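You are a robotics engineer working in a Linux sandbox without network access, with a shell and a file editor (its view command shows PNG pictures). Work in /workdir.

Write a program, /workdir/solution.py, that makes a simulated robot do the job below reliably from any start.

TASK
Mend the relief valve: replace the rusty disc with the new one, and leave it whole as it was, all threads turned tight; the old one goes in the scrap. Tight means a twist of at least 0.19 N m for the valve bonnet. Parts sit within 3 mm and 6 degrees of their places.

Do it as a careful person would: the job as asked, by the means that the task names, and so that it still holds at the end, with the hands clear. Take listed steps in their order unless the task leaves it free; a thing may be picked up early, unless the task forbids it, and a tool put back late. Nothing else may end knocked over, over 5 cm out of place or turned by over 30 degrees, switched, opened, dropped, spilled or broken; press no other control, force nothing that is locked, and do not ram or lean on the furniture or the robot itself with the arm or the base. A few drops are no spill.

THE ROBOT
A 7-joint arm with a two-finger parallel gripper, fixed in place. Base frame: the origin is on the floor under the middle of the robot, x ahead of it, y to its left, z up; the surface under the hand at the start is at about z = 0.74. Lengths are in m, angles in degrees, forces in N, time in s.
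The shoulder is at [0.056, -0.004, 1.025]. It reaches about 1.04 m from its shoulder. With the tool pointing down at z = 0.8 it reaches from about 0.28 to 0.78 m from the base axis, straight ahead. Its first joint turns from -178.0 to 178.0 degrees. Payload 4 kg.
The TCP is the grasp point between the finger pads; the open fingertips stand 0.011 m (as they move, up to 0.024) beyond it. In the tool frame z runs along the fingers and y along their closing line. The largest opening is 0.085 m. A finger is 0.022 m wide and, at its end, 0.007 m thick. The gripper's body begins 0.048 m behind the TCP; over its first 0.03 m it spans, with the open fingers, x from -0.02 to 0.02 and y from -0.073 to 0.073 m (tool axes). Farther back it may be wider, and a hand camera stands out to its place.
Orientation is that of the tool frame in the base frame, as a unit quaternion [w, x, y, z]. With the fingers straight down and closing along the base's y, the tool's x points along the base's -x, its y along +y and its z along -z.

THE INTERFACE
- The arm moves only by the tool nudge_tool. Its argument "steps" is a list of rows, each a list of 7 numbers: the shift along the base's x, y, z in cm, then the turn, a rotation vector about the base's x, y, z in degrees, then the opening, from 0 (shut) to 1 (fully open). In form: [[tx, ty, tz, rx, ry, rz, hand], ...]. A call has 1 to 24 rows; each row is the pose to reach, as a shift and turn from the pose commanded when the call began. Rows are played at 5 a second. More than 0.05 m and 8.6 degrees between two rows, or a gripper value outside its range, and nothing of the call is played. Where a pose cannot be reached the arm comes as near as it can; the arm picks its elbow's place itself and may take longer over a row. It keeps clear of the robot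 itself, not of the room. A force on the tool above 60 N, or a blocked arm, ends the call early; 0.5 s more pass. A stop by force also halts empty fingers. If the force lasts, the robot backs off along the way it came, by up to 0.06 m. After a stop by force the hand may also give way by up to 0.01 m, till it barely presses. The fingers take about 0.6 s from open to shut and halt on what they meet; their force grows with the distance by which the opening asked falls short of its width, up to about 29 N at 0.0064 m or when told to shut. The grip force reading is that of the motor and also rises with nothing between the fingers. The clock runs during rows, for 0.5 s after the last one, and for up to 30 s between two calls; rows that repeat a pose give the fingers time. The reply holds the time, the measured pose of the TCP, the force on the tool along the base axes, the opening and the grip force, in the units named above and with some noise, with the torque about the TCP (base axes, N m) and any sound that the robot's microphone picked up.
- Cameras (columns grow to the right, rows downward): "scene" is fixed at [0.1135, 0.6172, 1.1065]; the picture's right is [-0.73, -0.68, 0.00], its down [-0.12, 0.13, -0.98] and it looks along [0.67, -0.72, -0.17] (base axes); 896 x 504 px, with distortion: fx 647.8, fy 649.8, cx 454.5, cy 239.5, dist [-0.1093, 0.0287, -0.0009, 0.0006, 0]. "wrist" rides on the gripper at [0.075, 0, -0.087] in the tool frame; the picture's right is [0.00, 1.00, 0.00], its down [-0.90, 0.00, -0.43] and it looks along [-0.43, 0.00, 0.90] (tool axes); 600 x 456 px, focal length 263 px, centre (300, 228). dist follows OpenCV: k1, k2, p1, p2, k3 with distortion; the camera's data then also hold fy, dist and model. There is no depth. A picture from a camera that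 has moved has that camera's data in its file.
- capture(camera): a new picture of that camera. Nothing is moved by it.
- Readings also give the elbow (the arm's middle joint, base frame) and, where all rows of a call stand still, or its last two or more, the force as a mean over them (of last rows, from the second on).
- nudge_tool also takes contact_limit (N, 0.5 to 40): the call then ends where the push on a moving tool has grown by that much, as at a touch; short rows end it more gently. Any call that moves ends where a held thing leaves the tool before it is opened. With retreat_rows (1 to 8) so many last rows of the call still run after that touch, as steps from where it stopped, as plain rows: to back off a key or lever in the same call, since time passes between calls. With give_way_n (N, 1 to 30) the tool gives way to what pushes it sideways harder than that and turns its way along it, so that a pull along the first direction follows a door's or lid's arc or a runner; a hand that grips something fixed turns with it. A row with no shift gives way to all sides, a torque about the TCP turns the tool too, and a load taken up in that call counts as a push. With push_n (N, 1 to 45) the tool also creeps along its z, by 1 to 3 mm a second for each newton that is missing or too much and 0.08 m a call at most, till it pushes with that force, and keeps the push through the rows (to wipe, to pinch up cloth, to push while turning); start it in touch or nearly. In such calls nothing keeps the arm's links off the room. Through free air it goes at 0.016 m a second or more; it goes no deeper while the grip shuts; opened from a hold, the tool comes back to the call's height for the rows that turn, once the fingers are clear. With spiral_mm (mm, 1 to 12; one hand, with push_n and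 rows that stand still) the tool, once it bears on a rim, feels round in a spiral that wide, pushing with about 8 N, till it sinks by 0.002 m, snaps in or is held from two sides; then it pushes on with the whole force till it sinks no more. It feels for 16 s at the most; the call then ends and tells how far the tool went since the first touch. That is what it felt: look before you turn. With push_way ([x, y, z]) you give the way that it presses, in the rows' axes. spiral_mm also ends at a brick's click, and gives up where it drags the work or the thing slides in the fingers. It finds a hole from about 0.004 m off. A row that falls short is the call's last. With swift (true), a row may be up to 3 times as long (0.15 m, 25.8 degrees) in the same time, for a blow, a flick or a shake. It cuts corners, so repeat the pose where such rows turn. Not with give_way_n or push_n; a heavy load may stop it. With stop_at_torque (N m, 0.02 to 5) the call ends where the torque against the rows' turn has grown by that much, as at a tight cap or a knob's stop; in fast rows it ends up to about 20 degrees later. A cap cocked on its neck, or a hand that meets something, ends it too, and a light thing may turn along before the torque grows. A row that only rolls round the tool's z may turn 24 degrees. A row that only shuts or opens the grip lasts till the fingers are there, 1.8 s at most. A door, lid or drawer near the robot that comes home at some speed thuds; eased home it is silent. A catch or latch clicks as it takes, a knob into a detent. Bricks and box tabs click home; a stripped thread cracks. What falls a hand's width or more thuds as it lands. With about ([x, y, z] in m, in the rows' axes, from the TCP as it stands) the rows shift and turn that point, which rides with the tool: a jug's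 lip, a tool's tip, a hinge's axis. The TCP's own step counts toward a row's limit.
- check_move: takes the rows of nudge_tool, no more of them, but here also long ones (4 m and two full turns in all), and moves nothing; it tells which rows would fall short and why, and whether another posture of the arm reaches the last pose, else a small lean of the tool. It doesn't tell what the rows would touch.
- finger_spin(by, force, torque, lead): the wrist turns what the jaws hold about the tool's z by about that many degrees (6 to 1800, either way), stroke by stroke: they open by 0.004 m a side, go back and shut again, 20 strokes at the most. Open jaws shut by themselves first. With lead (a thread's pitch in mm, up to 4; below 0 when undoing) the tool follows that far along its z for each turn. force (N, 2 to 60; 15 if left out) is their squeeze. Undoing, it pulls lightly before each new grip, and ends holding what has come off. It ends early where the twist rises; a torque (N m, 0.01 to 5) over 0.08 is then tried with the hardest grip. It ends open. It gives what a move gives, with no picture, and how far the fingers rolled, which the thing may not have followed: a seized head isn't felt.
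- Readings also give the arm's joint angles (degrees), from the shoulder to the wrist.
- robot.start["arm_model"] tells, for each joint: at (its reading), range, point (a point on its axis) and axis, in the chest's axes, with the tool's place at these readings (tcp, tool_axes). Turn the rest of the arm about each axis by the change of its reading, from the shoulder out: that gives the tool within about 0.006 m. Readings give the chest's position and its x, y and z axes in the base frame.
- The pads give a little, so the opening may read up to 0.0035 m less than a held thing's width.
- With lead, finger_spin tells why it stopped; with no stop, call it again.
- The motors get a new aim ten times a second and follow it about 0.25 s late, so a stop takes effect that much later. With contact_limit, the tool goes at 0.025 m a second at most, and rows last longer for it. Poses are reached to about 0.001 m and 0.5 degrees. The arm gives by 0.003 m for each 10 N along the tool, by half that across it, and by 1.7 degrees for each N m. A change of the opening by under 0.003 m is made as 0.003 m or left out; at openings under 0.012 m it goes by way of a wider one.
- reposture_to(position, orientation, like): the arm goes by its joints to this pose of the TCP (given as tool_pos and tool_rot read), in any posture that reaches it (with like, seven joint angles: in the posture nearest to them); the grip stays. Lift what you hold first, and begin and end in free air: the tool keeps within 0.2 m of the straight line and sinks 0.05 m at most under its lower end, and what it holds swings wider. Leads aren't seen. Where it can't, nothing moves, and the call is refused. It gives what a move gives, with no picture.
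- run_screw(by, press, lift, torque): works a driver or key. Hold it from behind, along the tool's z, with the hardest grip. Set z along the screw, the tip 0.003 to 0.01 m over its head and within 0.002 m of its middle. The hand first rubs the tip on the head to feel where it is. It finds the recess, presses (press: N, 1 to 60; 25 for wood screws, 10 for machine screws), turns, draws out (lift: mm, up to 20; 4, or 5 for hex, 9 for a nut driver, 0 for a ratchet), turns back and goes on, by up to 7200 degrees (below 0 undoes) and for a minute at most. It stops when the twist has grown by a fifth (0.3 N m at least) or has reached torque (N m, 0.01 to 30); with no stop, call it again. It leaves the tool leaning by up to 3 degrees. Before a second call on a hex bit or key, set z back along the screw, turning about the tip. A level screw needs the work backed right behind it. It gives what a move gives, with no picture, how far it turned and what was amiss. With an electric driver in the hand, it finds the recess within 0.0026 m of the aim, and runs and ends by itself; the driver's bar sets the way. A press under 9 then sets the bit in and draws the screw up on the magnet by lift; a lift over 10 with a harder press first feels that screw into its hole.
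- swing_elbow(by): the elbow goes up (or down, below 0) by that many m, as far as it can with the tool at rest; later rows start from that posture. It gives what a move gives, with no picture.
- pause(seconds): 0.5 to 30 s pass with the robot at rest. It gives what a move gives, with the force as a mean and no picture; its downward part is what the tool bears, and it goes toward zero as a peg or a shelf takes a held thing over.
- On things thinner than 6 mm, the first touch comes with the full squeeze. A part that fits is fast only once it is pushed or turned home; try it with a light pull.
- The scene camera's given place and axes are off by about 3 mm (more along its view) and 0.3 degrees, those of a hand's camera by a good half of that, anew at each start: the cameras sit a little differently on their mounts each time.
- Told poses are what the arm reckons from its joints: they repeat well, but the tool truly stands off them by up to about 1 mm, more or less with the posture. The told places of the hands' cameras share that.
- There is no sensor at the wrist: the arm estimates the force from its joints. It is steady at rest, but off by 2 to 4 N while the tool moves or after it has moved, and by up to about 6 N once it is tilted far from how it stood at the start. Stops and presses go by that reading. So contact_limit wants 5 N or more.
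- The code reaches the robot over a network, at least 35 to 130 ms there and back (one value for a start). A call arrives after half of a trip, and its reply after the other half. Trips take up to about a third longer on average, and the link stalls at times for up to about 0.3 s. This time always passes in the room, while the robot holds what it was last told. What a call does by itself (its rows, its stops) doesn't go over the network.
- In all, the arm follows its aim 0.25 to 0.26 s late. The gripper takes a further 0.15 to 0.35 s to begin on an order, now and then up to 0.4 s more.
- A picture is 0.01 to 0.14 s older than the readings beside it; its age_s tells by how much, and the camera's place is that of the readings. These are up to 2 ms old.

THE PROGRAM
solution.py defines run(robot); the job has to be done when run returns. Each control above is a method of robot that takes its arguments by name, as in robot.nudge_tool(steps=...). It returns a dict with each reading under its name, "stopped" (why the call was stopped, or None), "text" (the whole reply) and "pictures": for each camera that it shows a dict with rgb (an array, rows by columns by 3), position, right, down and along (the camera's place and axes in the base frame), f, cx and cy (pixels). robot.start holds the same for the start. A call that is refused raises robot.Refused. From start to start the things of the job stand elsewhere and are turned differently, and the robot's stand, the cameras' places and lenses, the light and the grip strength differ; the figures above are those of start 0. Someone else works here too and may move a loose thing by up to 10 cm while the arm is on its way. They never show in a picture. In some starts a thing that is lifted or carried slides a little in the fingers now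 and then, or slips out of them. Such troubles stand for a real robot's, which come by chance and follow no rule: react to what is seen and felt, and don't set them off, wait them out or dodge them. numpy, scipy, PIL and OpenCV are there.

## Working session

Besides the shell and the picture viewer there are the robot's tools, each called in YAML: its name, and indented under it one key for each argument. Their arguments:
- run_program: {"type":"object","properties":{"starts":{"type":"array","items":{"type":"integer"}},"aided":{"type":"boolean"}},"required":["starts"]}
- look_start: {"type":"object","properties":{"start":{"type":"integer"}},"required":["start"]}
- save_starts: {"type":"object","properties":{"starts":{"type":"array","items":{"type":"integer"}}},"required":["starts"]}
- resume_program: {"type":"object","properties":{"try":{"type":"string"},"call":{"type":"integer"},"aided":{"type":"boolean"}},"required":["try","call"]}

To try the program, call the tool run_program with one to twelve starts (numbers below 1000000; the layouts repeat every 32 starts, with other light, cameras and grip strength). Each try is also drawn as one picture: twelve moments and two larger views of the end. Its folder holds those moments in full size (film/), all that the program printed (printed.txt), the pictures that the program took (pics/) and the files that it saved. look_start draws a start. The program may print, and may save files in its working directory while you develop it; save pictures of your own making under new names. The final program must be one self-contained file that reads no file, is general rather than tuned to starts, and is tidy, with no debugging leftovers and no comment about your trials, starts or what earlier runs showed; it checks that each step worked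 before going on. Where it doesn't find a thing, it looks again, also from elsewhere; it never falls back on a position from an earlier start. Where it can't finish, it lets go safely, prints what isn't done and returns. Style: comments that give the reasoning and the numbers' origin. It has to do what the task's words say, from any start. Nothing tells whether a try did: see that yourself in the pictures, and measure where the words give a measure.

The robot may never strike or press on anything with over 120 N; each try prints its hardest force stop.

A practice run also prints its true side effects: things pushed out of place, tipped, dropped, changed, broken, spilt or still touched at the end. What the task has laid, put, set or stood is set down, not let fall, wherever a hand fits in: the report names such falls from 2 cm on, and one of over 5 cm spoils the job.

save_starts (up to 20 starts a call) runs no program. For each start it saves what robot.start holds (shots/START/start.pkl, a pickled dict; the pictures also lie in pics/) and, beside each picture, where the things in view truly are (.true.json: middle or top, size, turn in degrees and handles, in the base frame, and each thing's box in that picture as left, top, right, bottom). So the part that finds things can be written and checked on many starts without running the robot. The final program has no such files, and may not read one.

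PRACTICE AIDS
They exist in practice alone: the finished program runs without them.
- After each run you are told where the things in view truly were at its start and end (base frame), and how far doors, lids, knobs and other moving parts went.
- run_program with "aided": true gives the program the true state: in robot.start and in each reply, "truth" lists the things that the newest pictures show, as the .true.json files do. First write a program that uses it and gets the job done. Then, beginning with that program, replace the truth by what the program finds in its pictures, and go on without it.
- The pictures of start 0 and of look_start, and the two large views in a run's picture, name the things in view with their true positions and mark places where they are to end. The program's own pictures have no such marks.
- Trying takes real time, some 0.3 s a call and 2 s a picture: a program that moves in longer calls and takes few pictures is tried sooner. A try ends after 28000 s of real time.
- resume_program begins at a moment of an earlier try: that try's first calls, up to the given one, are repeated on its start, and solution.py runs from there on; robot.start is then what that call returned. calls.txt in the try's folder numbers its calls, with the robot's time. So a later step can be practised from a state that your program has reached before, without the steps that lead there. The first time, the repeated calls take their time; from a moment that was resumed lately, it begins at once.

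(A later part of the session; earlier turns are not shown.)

```bash
cd /workdir; kill -- -$(cat /tmp/bash_jobs.1000/fe5c3bc6f120/pid); cat src/d_job.py
```

```text
# --------------------------------------------------------------------------------------------
# The job
# --------------------------------------------------------------------------------------------

class Grip(namedtuple("Grip", "yaw tilt pinch height width spare")):
    """The point at that height on the part's axis comes to lie at pinch in the tool frame.
    width is the part's there, and the fingers come open by spare more."""

    def hand(self, pose):
        hand = Hand(pose.base + self.height * pose.axis, self.yaw, self.tilt)
        return hand.shifted(-hand.axes @ self.pinch)


# A part in the hand: its pose in the tool frame and the grip that it was taken with.
Hold = namedtuple("Hold", "part pose grip")


def pinch_point(width, limits):
    """The point farthest inside the pads that keeps their corners off what is below.

    limits are pairs of a tilt of the hand and the room below the pinched point at that tilt.
    Gives the point in the tool frame and its distance from the pads' edges, or None.
    """
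    aside = np.arange(-8.5, 8.6, 0.5) * MM
    depth = np.full(len(aside), 18 * MM)  # the middle of the pads
    for tilt, room in limits:
        sin, cos = np.sin(np.radians(tilt)), np.cos(np.radians(tilt))
        depth = np.minimum(depth, (room - PAD * abs(sin) - aside * sin) / cos)
    inside = np.minimum(PAD - np.abs(aside), depth)
    best = np.argmax(inside - 0.3 * np.abs(aside))
    if inside[best] < 2.2 * MM:
        best = np.argmax(inside)
    if inside[best] < 2.2 * MM:
        return None
    return np.array([aside[best], 0, fingertip(width) - depth[best]]), inside[best]


class Job:
    def __init__(self, robot):
        self.arm, self.bench = Arm(robot), Bench()
        self.hold = None
        self.white = self.mount = None

    # ---- looking ----

    def look(self):
        return View(*self.arm.shoot(), self.white, self.mount)

    def survey(self):
        """Looks the table over from above the card's height and finds valve, tray and disc."""
        arm, bench, shots = self.arm, self.bench, []
        arm.go(arm.aim.raised(max(1.12 - arm.tcp[2], 0)))
        for x, sides in ((0.53, (-0.15, 0.25)), (0.45, (0.45, -0.4)), (0.6, (-0.05, 0.12))):
            # Tilted by 30 degrees the camera sees the far half of the table, by 5 the near one.
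            for y, tilt in zip(np.repeat(sides, 2), (5, 30, 30, 5)):
                hand = Hand(np.array([x, y, 1.12]), 0.5 * heading_of(np.array([x, y, 0])), tilt)
                if shots:
                    arm.go(hand)
                else:
                    arm.reposture(hand)
                shots.append(arm.shoot())
            self.white = table_colour([shot[0]["rgb"] for shot in shots])
            views = [View(*shot, self.white, NOMINAL_MOUNT) for shot in shots]
            self.mount = calibrate(views)
            bench.valve, bench.tray = bench.find_valve(views), bench.find_tray(views)
            if bench.valve is not None and bench.tray is not None:
                break
        else:
            raise GiveUp("the valve or the scrap tray was not found")
        bench.map_table(views)
        self.close_valve()
        self.search(bench.new, views)

    def close_valve(self):
        """Notes that the old parts are in the valve, under the screwed-down bonnet."""
        bench = self.bench
        for part in [bench.rusty, *bench.stack]:
            part.pose, part.found = bench.seat_of(part), True
        bench.bonnet.pose = Pose(bench.valve + (BONNET_TIGHT - TABLE) * UP, UP)
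        bench.bonnet.found = True

    def look_at(self, point, distance, aside):
        """Two views of a point from that far along the fingers, from its left and right."""
        views, posts = [], self.bench.posts()
        for side in (aside, -aside):
            for tilt in range(0 if distance < 0.2 else 15, 60, 5):
                hand = Hand(point, heading_of(point), tilt)
                hand = hand.shifted(hand.axes @ [0, side, -distance])
                hand = hand.raised(max(self.lift_needed(hand, posts, 0), 0))
                if hand.reachable():
                    self.travel(hand)
                    views.append(self.look())
                    break
        return views

    def search(self, part, views=None):
        """Finds a part and how it lies: first around its last place, then all over the table."""
        bench = self.bench
        part.found = False
        last = bench.valve if part.pose is None else part.middle() * [1, 1, 0] + TABLE * UP
        places = [last, last] + [np.array([x, y, TABLE]) for x, y in (
            (0.55, 0.05), (0.75, 0.3), (0.45, 0.45), (0.45, -0.35), (0.75, -0.2), (0.8, 0.05))]
        for k, place in enumerate(places):
            views = views or self.look_at(place, 0.17 if k == 1 else 0.27, 0.07)
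            for sighting in bench.candidates(part, views)[:2]:
                close = self.look_at(part.middle(sighting.pose), 0.11, 0.05)
                pose = bench.identify(part, close, sighting.pose)
                if pose:
                    part.pose, part.found = pose, True
                    return
            views = None
        raise GiveUp(f"the {part.name} was not found")

    def sight(self, part, reach):
        """Corrects the part's place on its support from one view; it may be off by reach mm."""
        match = self.bench.match(part, [self.look()])
        rough = match.scan(part.pose, lattice((reach, reach, 0), 0.6))
        sighting = match.fit(rough.pose, SLIDING) if rough.pose else NOTHING
        if not sighting.good:
            part.found = False
            raise Upset(f"the {part.name} is not where it was")
        part.pose = sighting.pose

    # ---- moving about ----

    def held_pose(self, hand=None):
        tcp, axes = (hand.tcp, hand.axes) if hand else (self.arm.tcp, self.arm.tool)
        return Pose(tcp + axes @ self.hold.pose.base, axes @ self.hold.pose.axis)

    def lift_needed(self, hand, posts, floor):
        """How much higher the hand has to be to pass 20 mm beside or 10 mm above the posts,
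        and floor above the table, with what it holds."""
        balls = hand.balls(self.arm.width)
        if self.hold:
            points = self.hold.part.points(self.held_pose(hand))
            balls = np.vstack([balls, np.column_stack([points, np.zeros(len(points))])])
        beside, above = heights_over(balls, posts)
        short = np.where(beside < balls[:, 3:] + 0.02, balls[:, 3:] + 0.01 - above, -1.0)
        return max(short.max(), (TABLE + floor + balls[:, 3] - balls[:, 2]).max())

    def travel(self, goal):
        """Goes up, over everything on the way, and down to the goal.

        The empty hand stays above the tallest loose part, wherever that may have been moved.
        A part is carried low, so that it wouldn't fall far, but with 25 mm more over loose
        things in case it slides down in the fingers.
        """
        arm, start = self.arm, self.arm.aim
        posts = self.bench.posts(self.hold and self.hold.part)
        posts[np.linalg.norm(posts[:, :2] - self.bench.valve[:2], axis=1) > 0.01, 3] += 0.025
        way = length((goal.tcp - start.tcp)[:2])
        turn = np.hypot(goal.yaw - start.yaw, goal.tilt - start.tilt)
        step = 0.015 if self.hold else 0.03
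        count = int(max(way / step, turn / 6)) + 1
        path = [start.between(goal, k / count) for k in range(count + 1)]
        floor = 0.045 if self.hold else 0.135
        need = np.array([hand.tcp[2] + self.lift_needed(hand, posts, floor) for hand in path])
        need[[0, -1]] = np.maximum(need[[0, -1]], [start.tcp[2], goal.tcp[2]])
        # One hump without dips, and with slopes that one row can climb.
        need = np.minimum(np.maximum.accumulate(need), np.maximum.accumulate(need[::-1])[::-1])
        apart = np.abs(np.subtract.outer(np.arange(count + 1), np.arange(count + 1)))
        need = (need - step * apart).max(1)
        path = [hand.raised(z - hand.tcp[2]) for hand, z in zip(path, need)]
        if need[0] > start.tcp[2] + MM:
            arm.go(path[0], step)
        arm.follow(path[1:])
        if need[-1] > goal.tcp[2] + MM:
            arm.go(goal, step)

    # ---- choosing grips ----

    def rate(self, part, pose, grip, posts):
        """The gap that a grip leaves around the hand, or None if the arm can't take it there."""
        hand = grip.hand(pose)
        if not (hand.reachable() and hand.raised(max(0.91 - hand.tcp[2], 0.02)).reachable()):
            return None
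        opening = grip.width + grip.spare
        return min(clearance(hand.balls(opening), posts),
                   hand.headroom(opening)[1] - part.support(pose))

    def top_grip(self, part, ends):
        """The grip from above with the most room around it and the least tilt, with which the
        arm also reaches the poses in ends."""
        height, floor, width = part.top
        posts, rated = self.bench.posts(part), []
        in_valve = self.bench.in_valve(part)
        for tilt in range(0, 45, 5):
            pinch = pinch_point(width, [(tilt, height - floor)])
            if not pinch:
                break
            grip = Grip(0, tilt, pinch[0], height, width, 0.022)
            if not all(grip._replace(yaw=heading_of(end.base)).hand(end).reachable()
                       for end in ends):
                continue
            for turn in [0] if in_valve else range(-120, 121, 15):
                for spare in (0.022, 0.012):
                    grip = grip._replace(yaw=heading_of(part.pose.base) + turn, spare=spare)
                    gap = self.rate(part, part.pose, grip, posts)
                    if gap is not None:
                        room = 0 if in_valve else min(gap, 0.008) + 0.2 * min(gap, 0.025)
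                        rated.append((room + 0.2 * spare - (tilt + abs(turn) / 10) * 0.1 * MM, grip))
        return max(rated, key=lambda r: r[0], default=(0, None))[1]

    def side_grip(self, part, pose, lean):
        """The best grip for turning a fallen part to a lean, and the gap that it leaves.

        The fingers close across the part's axis, so tilting the hand turns it. The hand can't
        lie flat on the table, so a quarter turn is shared between picking and putting.
        """
        height, width = part.side
        now, posts, best = lean_of(pose.axis), self.bench.posts(part), (-1.0, None, -1.0)
        after = part.resting(pose.base, toward(0, lean))
        rooms = [part.middle(p)[2] - part.support(p) - 1.2 * MM for p in (pose, after)]
        for turn in (0, 180) if 3 < now < 177 else range(0, 360, 30):
            yaw = near_heading(azimuth_of(pose.axis) + turn, pose.base)
            for sign in {0: [1], 180: [-1]}[turn] if 3 < now < 177 else (1, -1):
                for tilt in range(-60, 61, 3):
                    end = tilt + sign * (now - lean)
                    pinch = abs(end) < 65 and pinch_point(width, zip((tilt, end), rooms))
                    if not pinch:
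                        continue
                    for spare in (0.022, 0.012):
                        grip = Grip(yaw, tilt, pinch[0], height, width, spare)
                        gap = self.rate(part, pose, grip, posts)
                        if gap is None:
                            break
                        put = grip._replace(tilt=end).hand(after)
                        gap = min(gap, put.headroom(width + spare)[1] - TABLE)
                        score = (min(gap, 0.008) + 0.1 * min(gap, 0.02) + 0.1 * spare
                                 + 0.5 * min(pinch[1], 0.006) - abs(tilt + end) * 0.005 * MM)
                        best = max(best, (score, grip, gap), key=lambda b: b[0])
        return best[1:]

    def better_leans(self, part, pose):
        """The leans worth turning a part to, best first: upright, then on its side."""
        return [lean for lean in part.rests[:2] if lean == 0 or lean < lean_of(pose.axis) - 20]

    def turning_grip(self, part, pose):
        """A grip that brings a fallen part nearer to upright, if there is room for one."""
        for lean in self.better_leans(part, pose):
            grip, gap = self.side_grip(part, pose, lean)
            if gap > 4 * MM:
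                return grip
        return None

    # ---- picking and putting ----

    def approach(self, part, grip):
        """Brings the open fingers around a part, looking on the way and when they are there."""
        arm = self.arm
        opening = grip.width + grip.spare
        arm.open(opening)
        hand = grip.hand(part.pose)
        top = part.points(part.pose)[:, 2].max()
        rise = max(top + 0.015 - hand.headroom(opening)[0], 0.035)
        self.travel(hand.raised(rise))
        self.sight(part, 12)
        arm.go(grip.hand(part.pose).raised(rise))
        # Stopping 3 mm early keeps the fingertips off the table until the last look is done.
        if not arm.feel(-(rise - 3 * MM) * UP, 0.005):
            if arm.tcp[2] > hand.tcp[2] + 6 * MM:
                part.found = False
                raise Upset("the fingers met something on their way down")
        self.sight(part, 8)
        hand = grip.hand(part.pose)
        if abs((hand.tcp - arm.tcp) @ arm.tool[:, 1]) > grip.spare / 2:
            raise Upset(f"the {part.name} is no longer between the fingers")
        arm.feel(hand.tcp - arm.tcp, 0.0015)
        arm.centre(grip.pinch, part.pose.base + grip.height * part.pose.axis)

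    def pick(self, part, grip):
        """Takes a part and notes how it sits in the hand while it still rests on its support."""
        arm = self.arm
        if grip is None:
            raise GiveUp(f"the {part.name} is out of reach")
        self.approach(part, grip)
        if not arm.grip(grip.width):
            part.found = False
            part.ghosts = [part.middle()] if self.bench.in_valve(part) else []
            raise Upset(f"the fingers did not close on the {part.name}")
        self.sight(part, 3)
        base, axis = part.pose
        self.hold = Hold(part, Pose((base - arm.tcp) @ arm.tool, axis @ arm.tool), grip)
        arm.go(arm.aim.raised(0.01), 0.003)

    def check_hold(self):
        """Looks at the part in the hand. False if it has slid; the hold is then brought up to
        date."""
        arm, (part, pose, grip) = self.arm, self.hold
        view = self.look()
        if arm.width < arm.opening + 2 * MM:
            raise Upset(f"the {part.name} has left the hand")
        match, expected = self.bench.match(part, [view]), self.held_pose()
        same = match.fit(expected, SLIDING)
        if same.good and length(same.pose.base - expected.base) < 1.2 * MM:
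            return True
        # The pads leave it free to slide between them and to swing about the closing line.
        pinch, rough = arm.tcp + arm.tool @ grip.pinch, []
        shifts = lattice((8, 0, 6), 1) @ arm.tool.T
        for swing in range(-60, 61, 3):
            turn = Rotation.from_rotvec(swing * arm.tool[:, 1], degrees=True)
            for slide in np.arange(0, 0.06, 0.012):
                base = pinch + turn.apply(expected.base - pinch - slide * UP)
                rough.append(match.scan(Pose(base, turn.apply(expected.axis)), shifts, 1.2))
        rough = sorted((s for s in rough if s.pose), key=lambda s: -s.merit)[:5]
        best = max((match.fit(s.pose, (3, 0.3, 3, 0.1, 4, 0.1), arm.tool) for s in rough),
                   key=lambda s: s.merit, default=NOTHING)
        if best.good:
            pose = Pose((best.pose.base - arm.tcp) @ arm.tool, best.pose.axis @ arm.tool)
            self.hold = self.hold._replace(pose=pose)
        return False

    def hand_for(self, point, lean=0.0, turn=0.0, support=TABLE):
        """The pose of the hand that rests the held part at a lean, with its middle over point.
        turn is the hand's yaw from pointing away from the robot."""
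        part, (base, axis), _ = self.hold
        upright = np.degrees(np.arctan2(axis[0], -axis[2]))
        tilt = min((wrap(upright - lean), wrap(upright + lean)), key=abs)
        hand = Hand(np.zeros(3), heading_of(point) + turn, tilt)
        rest = part.resting(point, hand.axes @ axis, support)
        return hand.shifted(rest.base - hand.axes @ base)

    def lift_clear(self):
        """Draws the held part straight up until it is clear of all that is below it."""
        for _ in range(3):
            posts = self.bench.posts(self.hold.part)
            self.arm.go(self.arm.aim.raised(max(self.lift_needed(self.arm.aim, posts, 0.03), 0)),
                        0.012)
            if self.check_hold():
                return

    def let_go(self):
        """Opens the fingers and looks whether the part stays as it was put."""
        part, _, grip = self.hold
        part.pose, self.hold = self.held_pose(), None
        self.arm.open(grip.width + grip.spare)
        return part

    def set_down(self, hand, support):
        """Lowers the held part until it bears, from a little above the pose hand, and lets go."""
        arm = self.arm
        if arm.feel((hand.tcp[2] + 5 * MM - arm.tcp[2]) * UP, 0.005):
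            if arm.feel(-0.012 * UP, 0.0015):
                raise Upset("the part met nothing where it should bear")
        part = self.let_go()
        if abs(part.support() - support) < 4 * MM:
            part.pose = part.resting(part.middle(), part.pose.axis, support)
        self.sight(part, 5)

    def plan_set_aside(self):
        """Where and how to put the held part down: upright if the grip allows, else so that
        the next grip can turn it further."""
        part, _, grip = self.hold
        now = self.held_pose()
        as_it_is = min(part.rests, key=lambda rest: abs(rest - lean_of(now.axis)))
        posts, spots = self.bench.posts(part), self.bench.spots(part)
        opening = grip.width + grip.spare
        for lean in self.better_leans(part, now) + [as_it_is]:
            hand = self.hand_for(spots[0], lean)
            corner, rest = hand.headroom(grip.width)
            if corner < TABLE - MM or rest < TABLE + MM:
                continue
            for spot in spots[::1 if lean == 0 else 7]:
                for turn in (0, 45, -45, 90, -90, 135, -135):
                    hand = self.hand_for(spot, lean, turn)
                    if (hand.reachable() and hand.raised(max(0.92 - hand.tcp[2], 0.05)).reachable()
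                            and clearance(hand.balls(opening), posts) > 0.015
                            and (lean == 0 or self.turning_grip(part, self.held_pose(hand)))):
                        return hand
        raise GiveUp(f"there is no place to put the {part.name} down")

    def set_aside(self):
        """Puts the held part on a free spot of the table."""
        self.lift_clear()
        for _ in range(3):
            hand = self.plan_set_aside()
            self.travel(hand.raised(0.04))
            if self.check_hold():
                break
            self.lift_clear()
        self.set_down(hand, TABLE)

    def scrap(self):
        """Stands the held part in the middle of the tray, which may have been moved."""
        bench = self.bench
        self.lift_clear()
        for rise in (0.09, 0.04):
            for _ in range(4):
                hand = self.hand_for(bench.tray[0], support=TRAY_FLOOR)
                if not hand.raised(rise).reachable():
                    raise Upset("the tray can't be reached with this grip")
                self.travel(hand.raised(rise))
                aimed_at, bench.tray = bench.tray[0], self.refind_tray()
                if bench.in_tray(aimed_at, 0.045):
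                    break
        if not self.check_hold():
            raise Upset("the rusty disc has slid in the fingers")
        self.set_down(hand, TRAY_FLOOR)

    def refind_tray(self):
        bench = self.bench
        tray = (bench.find_tray([self.look()])
                or bench.find_tray(self.look_at(bench.tray[0], 0.27, 0.07)))
        if not tray:
            raise GiveUp("the scrap tray is gone")
        return tray

    def insert(self):
        """Lowers the held part onto its seat in the valve."""
        arm, bench, part = self.arm, self.bench, self.hold.part
        seat = bench.seat_of(part).base
        seated = self.hand_for(seat, support=part.seat)
        if not bench.in_valve(part):
            above = seated.raised(self.lift_needed(seated, bench.posts(part), 0))
            # The last stretch is felt along, in case the part hangs lower than it did.
            side = (part.shape.radius + 0.035) * unit((arm.tcp - above.tcp) * [1, 1, 0])
            self.travel(above.shifted(side))
            if not arm.feel(-side, 0.005):
                arm.go(above.shifted(side), 0.01)
                raise Upset(f"the {part.name} touched the valve from the side")
        if not self.check_hold():
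            raise Upset(f"the {part.name} has slid in the fingers")
        # Where it catches on an edge, try around: first by a little more than a plate's play.
        tries = [np.zeros(3), *ring(0.7 * MM, 0, 4), *ring(1.4 * MM, 0, 8), *ring(2.2 * MM, 0, 8)]
        best, lowest = np.zeros(3), np.inf
        while tries:
            offset = best + tries.pop(0)
            arm.centre(self.hold.pose.base, seat + offset)
            arm.feel((seat[2] - 3 * MM - self.held_pose().base[2]) * UP, 0.0015)
            gap = self.held_pose().base[2] - seat[2]
            if gap < 1.5 * MM:
                break
            if gap < lowest - 3 * MM:
                lowest = gap
                if not self.check_hold():
                    raise Upset(f"the {part.name} has slid in the fingers")
            arm.go(arm.aim.raised(3 * MM))
        else:
            raise Upset(f"the {part.name} does not go in")
        self.let_go()
        part.pose = bench.seat_of(part)
        self.sight(part, 3)
        if bench.off_axis(part.pose.base) > 2.5 * MM:
            part.found = False
            raise Upset(f"the {part.name} does not sit right")

    def recover(self, part):
        """After an upset: keep what is still held, else free the hand and let things settle."""
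        arm = self.arm
        if self.hold and arm.width > arm.opening + 2 * MM:
            return
        if self.hold:
            part.pose, part.found, self.hold = self.held_pose(), False, None
        arm.open(max(arm.width, part.top[2]) + 0.012)
        arm.wait(2.0)

    def bring(self, part, goal):
        """Brings a part to the "table", the "tray" or the "valve", whatever happens on the way."""
        bench = self.bench
        for _ in range(16):
            try:
                if self.hold:
                    self.set_aside()
                if not part.found:
                    self.search(part)
                upright = lean_of(part.pose.axis) < 3 or bench.in_valve(part)
                standing = upright and abs(part.support() - TABLE) < MM
                if goal == "table" and standing and bench.off_axis(part.pose.base) > 0.09:
                    return
                if goal == "tray" and bench.in_tray(part.middle()) and part.support() < TRAY_RIM:
                    return
                if not upright:
                    self.pick(part, self.turning_grip(part, part.pose)
                              or self.side_grip(part, part.pose, lean_of(part.pose.axis))[0])
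                    self.set_aside()
                    continue
                ends = [Pose(bench.valve + 0.17 * UP, UP)]
                if part.shape.height > 0.1 and part is not bench.bonnet:
                    ends = [Pose(bench.valve + 0.11 * UP, UP)]
                if goal == "tray":
                    ends.append(Pose(bench.tray[0] + 0.09 * UP, UP))
                grip = self.top_grip(part, ends)
                direct = grip and (standing or bench.in_valve(part))
                self.pick(part, grip or self.top_grip(part, []))
                if goal == "valve" and direct:
                    return self.insert()
                if goal == "tray" and direct:
                    self.scrap()
                else:
                    self.set_aside()
            except Upset:
                self.recover(part)
        raise GiveUp(f"the {part.name} could not be brought to the {goal}")

    # ---- the thread ----

    def straddle_bonnet(self):
        """Puts the open hand upright around the bonnet on the valve."""
        bonnet = self.bench.bonnet
        grip = self.top_grip(bonnet, [Pose(bonnet.pose.base + 0.07 * UP, UP)])
        if grip is None:
            raise GiveUp("the valve is out of reach")
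        self.approach(bonnet, grip)
        self.arm.go(grip._replace(tilt=0).hand(bonnet.pose), 0.01)
        return grip

    def leave_bonnet(self, grip):
        arm, bonnet = self.arm, self.bench.bonnet
        arm.open(grip.width + grip.spare)
        arm.roll(grip.yaw - arm.aim.yaw)
        above = grip.hand(bonnet.pose).raised(0.075)
        arm.go(above, 0.02)
        arm.reposture(above)

    def stroke(self, grip, by, **options):
        """Turns the bonnet with a new grip, following its thread. Gives the angle turned."""
        arm = self.arm
        arm.open(grip.width + 0.016)
        arm.roll(grip.yaw - by / 2 - arm.aim.yaw)
        arm.centre(np.zeros(3), self.bench.valve)
        if not arm.grip(grip.width):
            raise Upset("the fingers did not close on the bonnet")
        start = arm.aim.yaw
        arm.roll(by, PITCH * by / 360, **options)
        return arm.aim.yaw - start

    def unscrew(self):
        """Turns the bonnet off its thread and leaves it sitting loose."""
        arm, bench = self.arm, self.bench
        grip = self.straddle_bonnet()
        bench.valve = bench.bonnet.pose.base * [1, 1, 0] + TABLE * UP
        self.close_valve()
        # Four strokes make the thread's three turns and 20 degrees more.
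        for k in range(10):
            self.stroke(grip, 275 if k < 4 else 120)
            if k >= 3 and self.comes_up():
                bench.bonnet.pose = bench.seat_of(bench.bonnet)
                return self.leave_bonnet(grip)
        raise GiveUp("the bonnet does not come off")

    def comes_up(self):
        """A light pull: 5 mm of the arm's give are 17 N, and a free bonnet follows the hand."""
        arm = self.arm
        start, height = arm.aim, arm.tcp[2]
        try:
            arm.go(start.raised(5 * MM), 0.002)
        except Upset:
            return True
        free = arm.tcp[2] - height > 3.2 * MM
        arm.go(start, 0.002)
        return free

    def screw_on(self):
        """Turns the bonnet down its thread until it is tight. False if it ran wrong."""
        arm, bonnet = self.arm, self.bench.bonnet
        grip = self.straddle_bonnet()
        turned = 0.0
        while turned < 1500:
            # 0.3 N m leaves a margin over the 0.19 asked for. The stop comes late in fast rows,
            # so the last turn goes slower.
            step = -self.stroke(grip, -275, step=23 if turned < 700 else 13, stop_at_torque=0.3)
            turned += step
            if step < 274:
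                break
        arm.read(arm.robot.finger_spin(by=180, force=30, torque=0.3, lead=PITCH / MM))
        arm.resync()
        tight = "rose to the torque" in arm.text and 900 < turned < 1500
        bonnet.pose = Pose(self.bench.valve + (BONNET_TIGHT - TABLE) * UP, UP)
        self.leave_bonnet(grip)
        return tight

    # ---- the whole ----

    def steps(self):
        """The job as a list of what is to be done and the call that does it."""
        bench = self.bench
        steps = [("find the valve, the new disc and the tray", self.survey, ()),
                 ("unscrew the bonnet", self.unscrew, ())]
        steps += [(f"take off the {part.name}", self.bring, (part, "table"))
                  for part in [bench.bonnet, *bench.stack[::-1]]]
        steps.append(("put the rusty disc in the scrap", self.bring, (bench.rusty, "tray")))
        steps += [(f"fit the {part.name}", self.bring, (part, "valve"))
                  for part in [bench.new, *bench.stack, bench.bonnet]]
        return steps + [("tighten the bonnet", self.tighten, ())]

    def tighten(self):
        if not self.screw_on():
            raise GiveUp("the bonnet did not come tight")

    def withdraw(self):
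        """Sets down whatever is held and takes the hand up, clear of everything."""
        arm = self.arm
        try:
            if self.hold:
                self.set_aside()
        except (Upset, GiveUp):
            if self.hold:
                arm.feel(-0.2 * UP, 0.003)
                self.let_go()
        if arm.opening < arm.width - 2 * MM:
            arm.open(arm.width + 0.016)
        arm.go(arm.aim.raised(max(0.95 - arm.tcp[2], 0)))


def run(robot):
    job = Job(robot)
    steps = job.steps()
    try:
        while steps:
            _, step, arguments = steps[0]
            step(*arguments)
            steps.pop(0)
        print("The valve has its new disc and is tight; the rusty disc is in the scrap.")
    except (GiveUp, Upset, robot.Refused) as reason:
        print(f"Stopped: {reason}. Not done: {'; '.join(name for name, _, _ in steps)}.")
    try:
        job.withdraw()
    except (Upset, robot.Refused) as reason:
        print(f"The hand could not be taken clear: {reason}.")
```

```bash
cd /workdir; cat dev/off.py dev/harness.py dev/build.sh; cat dev/base1.py dev/b1.py; ls runs; ls runs/008_start0 | head -80
```

```text
# offline helpers: views of run 008 through the real program's classes
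import sys,pickle,functools,glob,re,time,json
sys.path.insert(0,'/workdir/dev')
import vis0
exec(''.join(open('/workdir/src/'+f).read() for f in ('a_vision.py','b_arm.py','c_bench.py','d_job.py')))
np.set_printoptions(precision=2,suppress=True,linewidth=220)
STARTS=vis0.STARTS; caps=vis0.caps
def raw(f):
    run,name=f.rsplit('/',1); n=int(run.split('start')[1])
    d=pickle.load(open(f,'rb')); w,p=vis0.states(run)[int(name[4:7])-1]; pic=d['pictures']['wrist']
    dp,dR=vis0.err_of(n); A=Rotation.from_matrix([pic['right'],pic['down'],pic['along']]).as_matrix()
    tool=dR.T@A.T@vis0.NOM[1]; tcp=pic['position']-dp-tool@vis0.NOM[0]
    return pic,tcp,tool,w,d.get('truth'),n
@functools.lru_cache(None)
def setup(n):
    R=[raw(f) for f in caps(n,'')[:4]]; white=table_colour([r[0]['rgb'] for r in R])
    vs=[View(*r[:4],white,NOMINAL_MOUNT) for r in R]
    return white,calibrate(vs)
def load(f):
    r=raw(f); v=View(*r[:4],*setup(r[5])); v.rgb=r[0]['rgb']; v.truth=r[4]; v.name=f.split('/')[-1][4:-10]; v.n=r[5]; return v
def draw(v,items,S=3,half=70,label='',others=()):
    uvs=[v.pixels(P) for sh,po in items for _,P,_ in Match(sh,[v],others).outlines(po)]
    allu=np.vstack(uvs) if uvs else np.zeros((0,2))
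    c=np.round((allu.min(0)+allu.max(0))/2).astype(int) if len(allu) else np.array([300,228]); o=c-half
    im=cv2.warpAffine(v.rgb,np.array([[S,0,-o[0]*S],[0,S,-o[1]*S]],float),(int(2*half*S),int(2*half*S)),flags=cv2.INTER_CUBIC)
    for u in allu: cv2.circle(im,tuple(np.round((u-o)*S).astype(int).tolist()),1,(255,0,0),-1)
    cv2.putText(im,label,(3,14),0,0.45,(0,255,255),1); return im
def sheet(ims,cols,out='/tmp/a.png'):
    ims=ims+[np.zeros_like(ims[0])]*(-len(ims)%cols)
    cv2.imwrite(out,np.vstack([np.hstack(ims[i:i+cols]) for i in range(0,len(ims),cols)])[...,::-1])
SH=dict(upper=UPPER_PLATE,lower=LOWER_PLATE,guide=GUIDE,spring=SPRING,new=NEW_DISC,old=RUSTY_DISC,bonnet=BONNET)
TN=dict(upper='spring plate',lower='spring plate',guide='spindle guide',spring='valve spring',new='new disc',old='rusty disc',bonnet='valve bonnet')
SEAT=dict(upper=0.870,spring=0.837,lower=0.828,guide=0.800,old=0.784,new=0.784,bonnet=0.802)
def trueV(n):
    for f in caps(n,'')[:5]:
        for k in raw(f)[4]:
            if k['name']=='valve bonnet': return np.array(k['centre'][:2])


# ===================== DEV HARNESS (not part of the final program) =====================
import pickle as _pk, time as _time, traceback as _tb, builtins as _bi
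np.set_printoptions(precision=4, suppress=True, linewidth=250)
_log = open('log.txt', 'w', buffering=1)
_S = dict(depth=0, clock=0.0, n=0, job=None, events=[], truth={})
def _L(*a): _bi.print('%6.1f' % _S['clock'], '  ' * _S['depth'], *a, file=_log)
def _fmt(x):
    if isinstance(x, Part): return x.name
    if isinstance(x, Sighting): return 'S(%s e%.2f c%.2f n%d m%.1f)' % (_fmt(x.pose), x.edges, x.colour, x.count, x.merit)
    if isinstance(x, Pose): return 'P(%s lean %.1f az %.0f)' % (np.round(x.base, 4), lean_of(x.axis), azimuth_of(x.axis))
    if isinstance(x, Hand): return 'H(%s %.0f %.1f)' % (np.round(x.tcp, 4), x.yaw, x.tilt)
    if isinstance(x, Grip): return 'G(yaw %.0f tilt %.0f pinch %s spare %.0f)' % (x.yaw, x.tilt, np.round(x.pinch * 1e3, 1), x.spare * 1e3)
    if isinstance(x, View): return 'v%d' % getattr(x, 'no', -1)
    if isinstance(x, (list, tuple)): return '[' + ', '.join(_fmt(y) for y in x[:6]) + ']'
    if isinstance(x, float): return '%.4f' % x
    return str(x)
def _trace(cls, name, quiet=False):
    f = getattr(cls, name)
    def g(self, *a, **k):
        if not quiet: _L('>', name, *[_fmt(x) for x in a])
        _S['depth'] += 1; t0 = _time.process_time()
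        try: r = f(self, *a, **k)
        except (Upset, GiveUp) as e:
            if not hasattr(e, 'told'):
                e.told = True; _L('!!', type(e).__name__, name, e); _S['events'].append('%.0f %s' % (_S['clock'], str(e)[:48]))
            raise
        finally: _S['depth'] -= 1
        if quiet or r is not None: _L('<', name, *([_fmt(x) for x in a] if quiet else []), '=', _fmt(r), 'cpu %.1f' % (_time.process_time() - t0))
        return r
    setattr(cls, name, g)
for _n in 'survey search approach pick check_hold lift_clear set_down set_aside scrap insert recover bring unscrew screw_on stroke comes_up withdraw travel look_at'.split(): _trace(Job, _n)
for _n in 'top_grip plan_set_aside let_go'.split(): _trace(Job, _n, True)
for _n in 'find_valve find_tray candidates identify'.split(): _trace(Bench, _n, True)
_fit = Match.fit
def _fit2(self, pose, play, *a):
    r = _fit(self, pose, play, *a)
    if play is SLIDING: _L('fit', _fmt(self.views), _fmt(r), 'moved', np.round((r.pose.base - pose.base) * 1e3, 1) if r.pose else None)
    return r
Match.fit = _fit2
_vinit = View.__init__
def _vinit2(self, picture, *a): _vinit(self, picture, *a); self.no = picture.get('no', -1)
View.__init__ = _vinit2
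_shoot = Arm.shoot
def _shoot2(self):
    r = _shoot(self); _S['n'] += 1; r[0]['no'] = _S['n']; job = _S['job']; b = job.bench
    _pk.dump(dict(shot=({k: v for k, v in r[0].items()}, *r[1:]), white=job.white, mount=job.mount and tuple(job.mount), truth=_S.get('last_truth'),
                  valve=b.valve, tray=b.tray, parts={p.name: (p.pose and tuple(p.pose), p.found) for p in b.parts},
                  hold=job.hold and (job.hold.part.name, tuple(job.hold.pose), tuple(job.hold.grip))), open('v%03d.pkl' % _S['n'], 'wb'))
    _L('view', _S['n'], r[1], 'w %.4f' % r[3])
    return r
Arm.shoot = _shoot2
_jinit = Job.__init__
def _jinit2(self, robot): _jinit(self, robot); _S['job'] = self
Job.__init__ = _jinit2
_STD = ('clock', 'tool_pos', 'tool_rot', 'contact_force', 'moment', 'grip_width', 'grip_force', 'joint angles', 'elbow', 'chest position', 'chest axes', "joints allow a turn about the tool's z of", 'mean force')
class _Proxy:
    def __init__(s, r): s._r = r; s.start = r.start; s.Refused = r.Refused
    def __getattr__(s, n):
        def call(**k):
            r = getattr(s._r, n)(**k)
            if 'truth' in r and n == 'capture':
                _S['last_truth'] = r['truth']
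                for t in r['truth']:
                    key = t['name'] + str(t.get('tilt', 0) > 90); new = (t.get('centre') or t.get('top'), t.get('tilt'))
                    if _S['truth'].get(key) != new: _L('   truth', t['name'], *new)
                    _S['truth'][key] = new
            if 'tool_pos' in r:
                _S['clock'] = r['clock']
                extra = [x[:150] for x in r['text'].split('\n') if x.split(':')[0] not in _STD]
                if n != 'pause' or extra:
                    _L('.', n[:5], len(k.get('steps', ())), 'G' if 'contact_limit' in k else '', r['tool_pos'], 'F', r['contact_force'], 'Mz', r['moment'][2], 'w', r['grip_width'], 'J', [round(j) for j in r['joint angles']], *extra)
            return r
        return call
_run = run
def run(robot):
    try: _run(_Proxy(robot))
    except Exception: _L(_tb.format_exc()); _bi.print('CRASH', _tb.format_exc()[-400:])
    _bi.print('t=%.0f views=%d' % (_S['clock'], _S['n']), _S['events'])
#!/bin/bash
# build.sh [extra files...] : solution.py = program (+ dev extras)
cd /workdir && cat src/a_vision.py src/b_arm.py src/c_bench.py src/d_job.py "$@" > solution.py && python3 -m py_compile solution.py && wc -l solution.py
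import numpy as np, json, pickle, time, builtins
_log=open('log.txt','w',buffering=1)
def print(*a): builtins.print(*a,file=_log)
say=builtins.print
class Abort(Exception): pass
from scipy.spatial.transform import Rotation as Rot
def quat2R(q): return Rot.from_quat([q[1],q[2],q[3],q[0]]).as_matrix()
def R2quat(R):
    q=Rot.from_matrix(R).as_quat(); return [float(x) for x in (q[3],q[0],q[1],q[2])]
def ori(yaw,tilt=0):
    a,t=np.radians([yaw,tilt])
    x=np.array([np.cos(a)*np.cos(t),np.sin(a)*np.cos(t),np.sin(t)]); z=np.array([np.cos(a)*np.sin(t),np.sin(a)*np.sin(t),-np.cos(t)])
    return np.column_stack([x,np.cross(z,x),z])
STD=('clock','tool_pos','tool_rot','contact_force','moment','grip_width','grip_force','joint angles','elbow','chest position','chest axes',"joints allow a turn about the tool's z of")
class Arm:
    def __init__(s,robot):
        s.r=robot; s.last=robot.start; s.sync(); s.g=min(1,s.last['grip_width']/0.085); s.n=0
    def sync(s):
        s.p=np.array(s.last['tool_pos'],float); s.R=quat2R(s.last['tool_rot'])
    @property
    def pos(s): return np.array(s.last['tool_pos'])
    def show(s,tag):
        l=s.last
        print('==',tag,'t',l['clock'],l['tool_pos'],'err',np.round((s.pos-s.p)*1000,1),'F',l['contact_force'],'M',l['moment'],'w',l['grip_width'],'gf',l['grip_force'],'J',[round(j) for j in l['joint angles']], [x for x in l['text'].split('\n') if not x.split(':')[0] in STD])
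    def rows(s,rows,**kw):
        s.last=s.r.nudge_tool(steps=[[float(x) for x in r] for r in rows],**kw)
        st=s.last['stopped'] or ''
        if st and 'as much as was asked' not in st and 'torque grew' not in st:
            s.show('ABORT'); say('ABORT',s.last['clock'],s.last['tool_pos'],st[:60],s.n); s.cap('abort'); s.cap('abort','scene'); s.r.pause(seconds=2); s.cap('abort'); raise Abort
        return s.last
    def go(s,p=None,R=None,g=None,step=0.04,astep=8,hold=0,tag='go',**kw):
        p=s.p if p is None else np.array(p,float); R=s.R if R is None else R
        if g is not None: s.g=g
        while True:
            d=p-s.p; rv=Rot.from_matrix(R@s.R.T).as_rotvec(degrees=True)
            n=max(1,int(np.ceil(max(np.linalg.norm(d)/step,np.linalg.norm(rv)/astep)-1e-9)))
            m=min(n,24-hold)
            rows=[[*(d*100*k/n),*(rv*k/n),s.g] for k in range(1,m+1)]
            if m==n: rows+= [rows[-1]]*hold
            s.rows(rows,**kw)
            if s.last['stopped']:
                if 'on the row' in s.last['stopped'] and np.linalg.norm(d)>0: s.p=s.p+d*((s.pos-s.p)@d)/(d@d)
                else: s.sync()
                break
            s.p=s.p+d*m/n; s.R=Rot.from_rotvec(rv*m/n,degrees=True).as_matrix()@s.R
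            if m==n: break
        s.show(tag)
        return s.last
    def roll(s,deg,dz=0,g=None,rate=23,tag='roll',**kw):
        if g is not None: s.g=g
        n=int(np.ceil(abs(deg)/rate))
        s.rows([[0,0,dz*100*k/n,0,0,deg*k/n,s.g] for k in range(1,n+1)],**kw)
        if s.last['stopped']: s.sync()
        else: s.p=s.p+[0,0,dz]; s.R=Rot.from_euler('z',deg,degrees=True).as_matrix()@s.R
        s.show(tag); return s.last
    def yaw(s): return np.degrees(np.arctan2(s.R[1,0],s.R[0,0]))
    def cap(s,name=None,cam='wrist'):
        r=s.r.capture(camera=cam); s.n+=1
        pickle.dump({k:v for k,v in r.items()},open(f'cap_{s.n:03d}_{name}_{cam}.pkl','wb'))
        if 'truth' in r: print('truth',name,[(t['name'],t.get('centre'),t.get('tilt'),t.get('yaw')) for t in r['truth'] if 'scrap' not in t['name'] and 'leaf' not in t['name']])
        return r
def things(rep,name): return [t for t in rep['truth'] if t['name']==name]
def head(p): return np.degrees(np.arctan2(p[1],p[0]-0.06))
def tilt_for(p,lim=0.71):
    for t in range(0,60,5):
        w=np.array(p)-0.3095*ori(head(p),t)[:,2]
        if np.linalg.norm(w-[0.06,0,1.025])<lim: return t
    return 60
def run(robot):
    try: run2(robot)
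    except Abort: pass
def run2(robot):
    a=Arm(robot)
    V=np.array(things(robot.start,'valve bonnet')[0]['centre'][:2]); h=head(V)
    p0=np.array([0.55,V[1]*0.8,1.08])
    a.go([*a.p[:2],1.10])
    a.last=robot.reposture_to(position=list(p0),orientation=R2quat(ori(head(p0))),like=[head(p0),30,0,70,0,80,0]); a.sync(); a.show('rep')
    r=a.cap('over0'); T={t['name']:t for t in robot.start['truth']+r['truth']}
    for dy in (-0.22,0.22):
        a.go(p0+[-0.03,dy,0],ori(head(p0+[0,dy,0]))); r=a.cap('over'); T.update({t['name']:t for t in r['truth']})
    a.go(p0,ori(head(p0),25)); r=a.cap('over'); T.update({t['name']:t for t in r['truth']})
    N=np.array(T['new disc']['centre'][:2]); S=np.array(T['scrap']['top'][:2]); L=T.get('relief valve leaflet')
    print('T',T)
    # parking
    def card_d(p):
        if L is None: return 1
        c,s=np.cos(np.radians(L['yaw'])),np.sin(np.radians(L['yaw'])); d=p-L['centre'][:2]
        return np.hypot(max(0,abs(d@[c,s])-0.21),max(0,abs(d@[-s,c])-0.1))
    spots={}
    for name in ['bonnet','upper','spring','lower','guide']:
        best=None
        for x in np.arange(0.42,0.76,0.01):
            for y in np.arange(-0.5,0.55,0.01):
                p=np.array([x,y])
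                if np.hypot(x-0.06,y)>0.66 or np.linalg.norm(p-V)<0.14 or np.linalg.norm(p-N)<0.13 or np.linalg.norm(p-S)<0.17 or card_d(p)<0.09 or np.linalg.norm(p-(V*0.42+S*0.58))<0.08: continue
                if any(np.linalg.norm(p-q)<(0.14 if k=='bonnet' else 0.08) for k,q in spots.items()): continue
                c=np.linalg.norm(p-V)
                if best is None or c<best[0]: best=(c,p)
        spots[name]=best[1]
    print(spots)
    R0=ori(h)
    a.go([*V,0.95],R0); a.cap('bon')
    a.roll(-150); a.cap('bon'); a.roll(150); a.roll(120); a.cap('bon'); a.roll(-270)
    zg=0.88
    a.go([*V,zg],g=0.66,step=0.02,hold=1); a.cap('bonlow')
    tot=0
    for k in range(12):
        a.go(g=0,tag='grip')
        a.roll(300,0.00125,tag='undo'); tot+=300
        if tot>=900:
            z0=a.pos[2]; p0=a.p.copy()
            a.go(a.p+[0,0,0.008],step=0.002,hold=1,tag='pull')
            dz=a.pos[2]-z0; a.go(p0,step=0.002,tag='unpull')
            print('PULL',tot,dz)
            if dz>0.005: break
        a.go(g=0.66,tag='open'); a.roll(-300)
    say('TURNED',tot,end='; ')
    a.go(g=0.66,tag='open'); a.roll(-150); a.cap('loose')
    a.go([*V,0.95])
    a.last=robot.reposture_to(position=[*V,0.95],orientation=R2quat(R0),like=[h,50,0,50,0,80,0]); a.sync(); a.show('rep')
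    def fine(p):
        a.go(p,hold=1,step=0.02,tag='fine0')
        for k in range(2):
            e=np.array(p)-a.pos
            if np.hypot(*e[:2])<0.0004: break
            a.go(a.p+e*[1,1,0],hold=1,tag='fine')
    tb=tilt_for([*V,0.985]); print('tilt',tb)
    Rb=ori(h,tb)
    def put(xy,z,gopen,name):
        a.go([*xy,a.p[2]],tag='over',step=0.03); a.cap(name+'_carried')
        a.go([*xy,z+0.008],step=0.03); a.cap(name+'_low')
        a.go([*xy,z-0.008],step=0.001,contact_limit=6,tag='touch')
        say('put',name,round(1000*(a.pos[2]-z),1),end='; ')
        if name in spots: spots[name]=a.pos[:2]-(gp[0]-V)
        a.go(g=gopen,hold=1,tag='open')
        a.go([*xy,a.p[2]+0.04]); a.cap(name+'_down')
        a.go([*xy,0.93])
    r=a.cap('loose'); zb=things(r,'valve bonnet')[0]['foot_top_z'][0]
    a.go([*V,0.888],Rb,astep=4); a.go(g=0,tag='grip'); gp=[a.pos[:2]]; a.cap('bonnet_grip'); ob=0.888-zb
    a.go([*V,0.90],step=0.003); a.go([*V,0.895+ob],step=0.015); a.cap('bonnet_lift')
    put(spots['bonnet'],0.74+ob,0.8,'bonnet')
    P=[('upper',0.897,0.870,'spring plate'),('spring',0.872,0.837,'valve spring'),('lower',0.850,0.828,'spring plate'),('guide',0.842,0.800,'spindle guide')]
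    for name,zg,zb,_ in P:
        a.go([*V,0.93],R0,g=0.62)
        a.go([*V,zg+0.01],step=0.02); a.go([*V,zg],step=0.003,contact_limit=8);a.cap(name+'_pre')
        a.go(g=0,tag='grip '+name); gp[0]=a.pos[:2]; a.cap(name+'_grip')
        a.go([*V,zg+0.01],step=0.003)
        a.go([*V,zg+0.895-zb],step=0.012); a.cap(name+'_lift')
        put(spots[name],zg-zb+0.74,0.62,name)
    a.go([*V,0.93],R0,g=0.4); a.go([*V,0.875],step=0.02); a.cap('old_pre'); a.go(g=0,tag='grip old'); a.cap('old_grip')
    a.go([*V,0.885],step=0.003); a.go([*V,0.96],ori(h,0),step=0.015); a.cap('old_lift')
    r=a.cap('s',cam='scene')
    S2=S-0.02*S/np.linalg.norm(S)
    a.go([*S2,0.93],step=0.03)
    put(S2,0.875-0.784+0.744,0.4,'old')
    a.go([*V,0.90],R0); a.cap('empty')
    def fetch(name,tname,xy,zoff,gopen,R=None):
        for k in range(3):
            tl=tilt_for([*xy,0.74+zoff+0.05]); RR=ori(head(xy),tl) if R is None else R
            a.go([*a.p[:2],0.93]); a.go([*xy,0.93 if tl==0 else 0.90],RR,g=gopen); r=a.cap(name+'_far')
            c=things(r,tname)
            if not c:
                a.go([*xy,0.74+zoff+0.035]); r=a.cap(name+'_near'); break
            c=min(c,key=lambda t:np.linalg.norm(np.array(t['centre'][:2])-xy))
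            if 5<c['tilt']<175 or (name=='upper')!=(c['tilt']>90): say('FALLEN',name,c); raise SystemExit
            if np.linalg.norm(np.array(c['centre'][:2])-xy)>0.0015: say('MOVED',name,xy,c); xy=np.array(c['centre'][:2]); continue
            a.go([*xy,0.74+zoff+0.035]); r=a.cap(name+'_near')
            if not things(r,tname): break
            c=min(things(r,tname),key=lambda t:np.linalg.norm(np.array(t['centre'][:2])-xy))
            if np.linalg.norm(np.array(c['centre'][:2])-xy)>0.0015: say('MOVED2',name,xy,c); xy=np.array(c['centre'][:2]); continue
            break
        fine([*xy,0.74+zoff]); a.go(g=0,tag='grip '+name); a.cap(name+'_grip2')
        off=a.pos-[*xy,0.74]
        if a.last['grip_width']<0.004: say('MISSED',name); raise Abort
        a.go([*xy,0.74+zoff+0.02],step=0.005); a.cap(name+'_lift2')
        return off
    def insert(name,off,zb,gopen,R=None,ztop=0.895):
        a.go([*a.p[:2],min(ztop,0.87)+off[2]] if name!='new' else [*a.p[:2],0.83+off[2]],step=0.03)
        a.go([*(V+0.08*(a.p[:2]-V)/np.linalg.norm(a.p[:2]-V)),ztop+off[2]],R,step=0.03)
        fine([*V,ztop+off[2]]); a.cap(name+'_above')
        a.go([*a.p[:2],ztop-0.02+off[2]],step=0.0015,contact_limit=7,tag='enter'); a.cap(name+'_enter')
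        if not a.last['stopped']: a.go([*a.p[:2],zb-0.004+off[2]],step=0.003,contact_limit=7,tag='seat')
        e=round(1000*(a.pos[2]-off[2]-zb),1); say('SEAT',name,e,end='; ')
        if e>4: a.cap('stuck'); a.cap('stuck','scene'); raise Abort
        a.go(g=gopen,hold=1,tag='open'); a.cap(name+'_seated')
        if name!='bonnet': a.go([*V,0.93],step=0.02); a.cap(name+'_in')
    try:
        off=fetch('new','new disc',N,0.088,0.4)
        tl=np.degrees(np.arccos(min(1,-a.R[2,2])))
        insert('new',off,0.784,0.4,ori(h,tl),0.82)
        for name,zg,zb,tn in P[::-1]:
            off=fetch(name,tn,spots[name],max(zg-zb,0.0245),0.62,R0)
            insert(name,off,zb,0.62)
        off=fetch('bonnet','valve bonnet',spots['bonnet'],ob,0.8,Rb)
        insert('bonnet',off,0.802,0.66)
    except SystemExit: return
    a.go([*V,0.888],R0,astep=4); a.roll(150)
    for k in range(12):
        a.go(g=0,tag='grip')
        if k==0: a.go(a.p-[0,0,0.001],hold=1,tag='press')
        a.roll(-300,-0.00125,tag='do',rate=23 if k<2 else 13,stop_at_torque=0.3)
        st=a.last['stopped']; a.cap('screw')
        a.go(g=0.66,tag='open')
        if st: break
        a.roll(300)
    a.last=robot.finger_spin(by=180,force=30,torque=0.3,lead=1.5); a.sync(); a.show('spin'); a.g=0.75
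    a.go([*V,0.95]); a.cap('end')
003_start3
004_start3
005_start3
006_start11
006_start3
007_start0
007_start1
007_start19
007_start2
007_start4
007_start9
008_start0
008_start1
008_start10
008_start12
008_start19
008_start2
008_start4
008_start5
008_start6
008_start7
008_start8
008_start9
calls.txt
cap_001_over0_wrist.pkl
cap_002_over_wrist.pkl
cap_003_over_wrist.pkl
cap_004_over_wrist.pkl
cap_005_bon_wrist.pkl
cap_006_bon_wrist.pkl
cap_007_bon_wrist.pkl
cap_008_bonlow_wrist.pkl
cap_009_loose_wrist.pkl
cap_010_loose_wrist.pkl
cap_011_bonnet_grip_wrist.pkl
cap_012_bonnet_lift_wrist.pkl
cap_013_bonnet_carried_wrist.pkl
cap_014_bonnet_low_wrist.pkl
cap_015_bonnet_down_wrist.pkl
cap_016_upper_pre_wrist.pkl
cap_017_upper_grip_wrist.pkl
cap_018_upper_lift_wrist.pkl
cap_019_upper_carried_wrist.pkl
cap_020_upper_low_wrist.pkl
cap_021_upper_down_wrist.pkl
cap_022_spring_pre_wrist.pkl
cap_023_spring_grip_wrist.pkl
cap_024_spring_lift_wrist.pkl
cap_025_spring_carried_wrist.pkl
cap_026_spring_low_wrist.pkl
cap_027_spring_down_wrist.pkl
cap_028_lower_pre_wrist.pkl
cap_029_lower_grip_wrist.pkl
cap_030_lower_lift_wrist.pkl
cap_031_lower_carried_wrist.pkl
cap_032_lower_low_wrist.pkl
cap_033_lower_down_wrist.pkl
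cap_034_guide_pre_wrist.pkl
cap_035_guide_grip_wrist.pkl
cap_036_guide_lift_wrist.pkl
cap_037_guide_carried_wrist.pkl
cap_038_guide_low_wrist.pkl
cap_039_guide_down_wrist.pkl
cap_040_old_pre_wrist.pkl
cap_041_old_grip_wrist.pkl
cap_042_old_lift_wrist.pkl
cap_043_s_scene.pkl
cap_044_old_carried_wrist.pkl
cap_045_old_low_wrist.pkl
cap_046_old_down_wrist.pkl
cap_047_empty_wrist.pkl
cap_048_new_far_wrist.pkl
cap_049_new_near_wrist.pkl
cap_050_new_grip2_wrist.pkl
cap_051_new_lift2_wrist.pkl
cap_052_new_above_wrist.pkl
cap_053_new_enter_wrist.pkl
cap_054_new_seated_wrist.pkl
cap_055_new_in_wrist.pkl
cap_056_guide_far_wrist.pkl
cap_057_guide_near_wrist.pkl
cap_058_guide_grip2_wrist.pkl
cap_059_guide_lift2_wrist.pkl
cap_060_guide_above_wrist.pkl
cap_061_guide_enter_wrist.pkl
cap_062_stuck_wrist.pkl
cap_063_stuck_scene.pkl
film
film.png
log.txt
pics
printed.txt
solution.py
```

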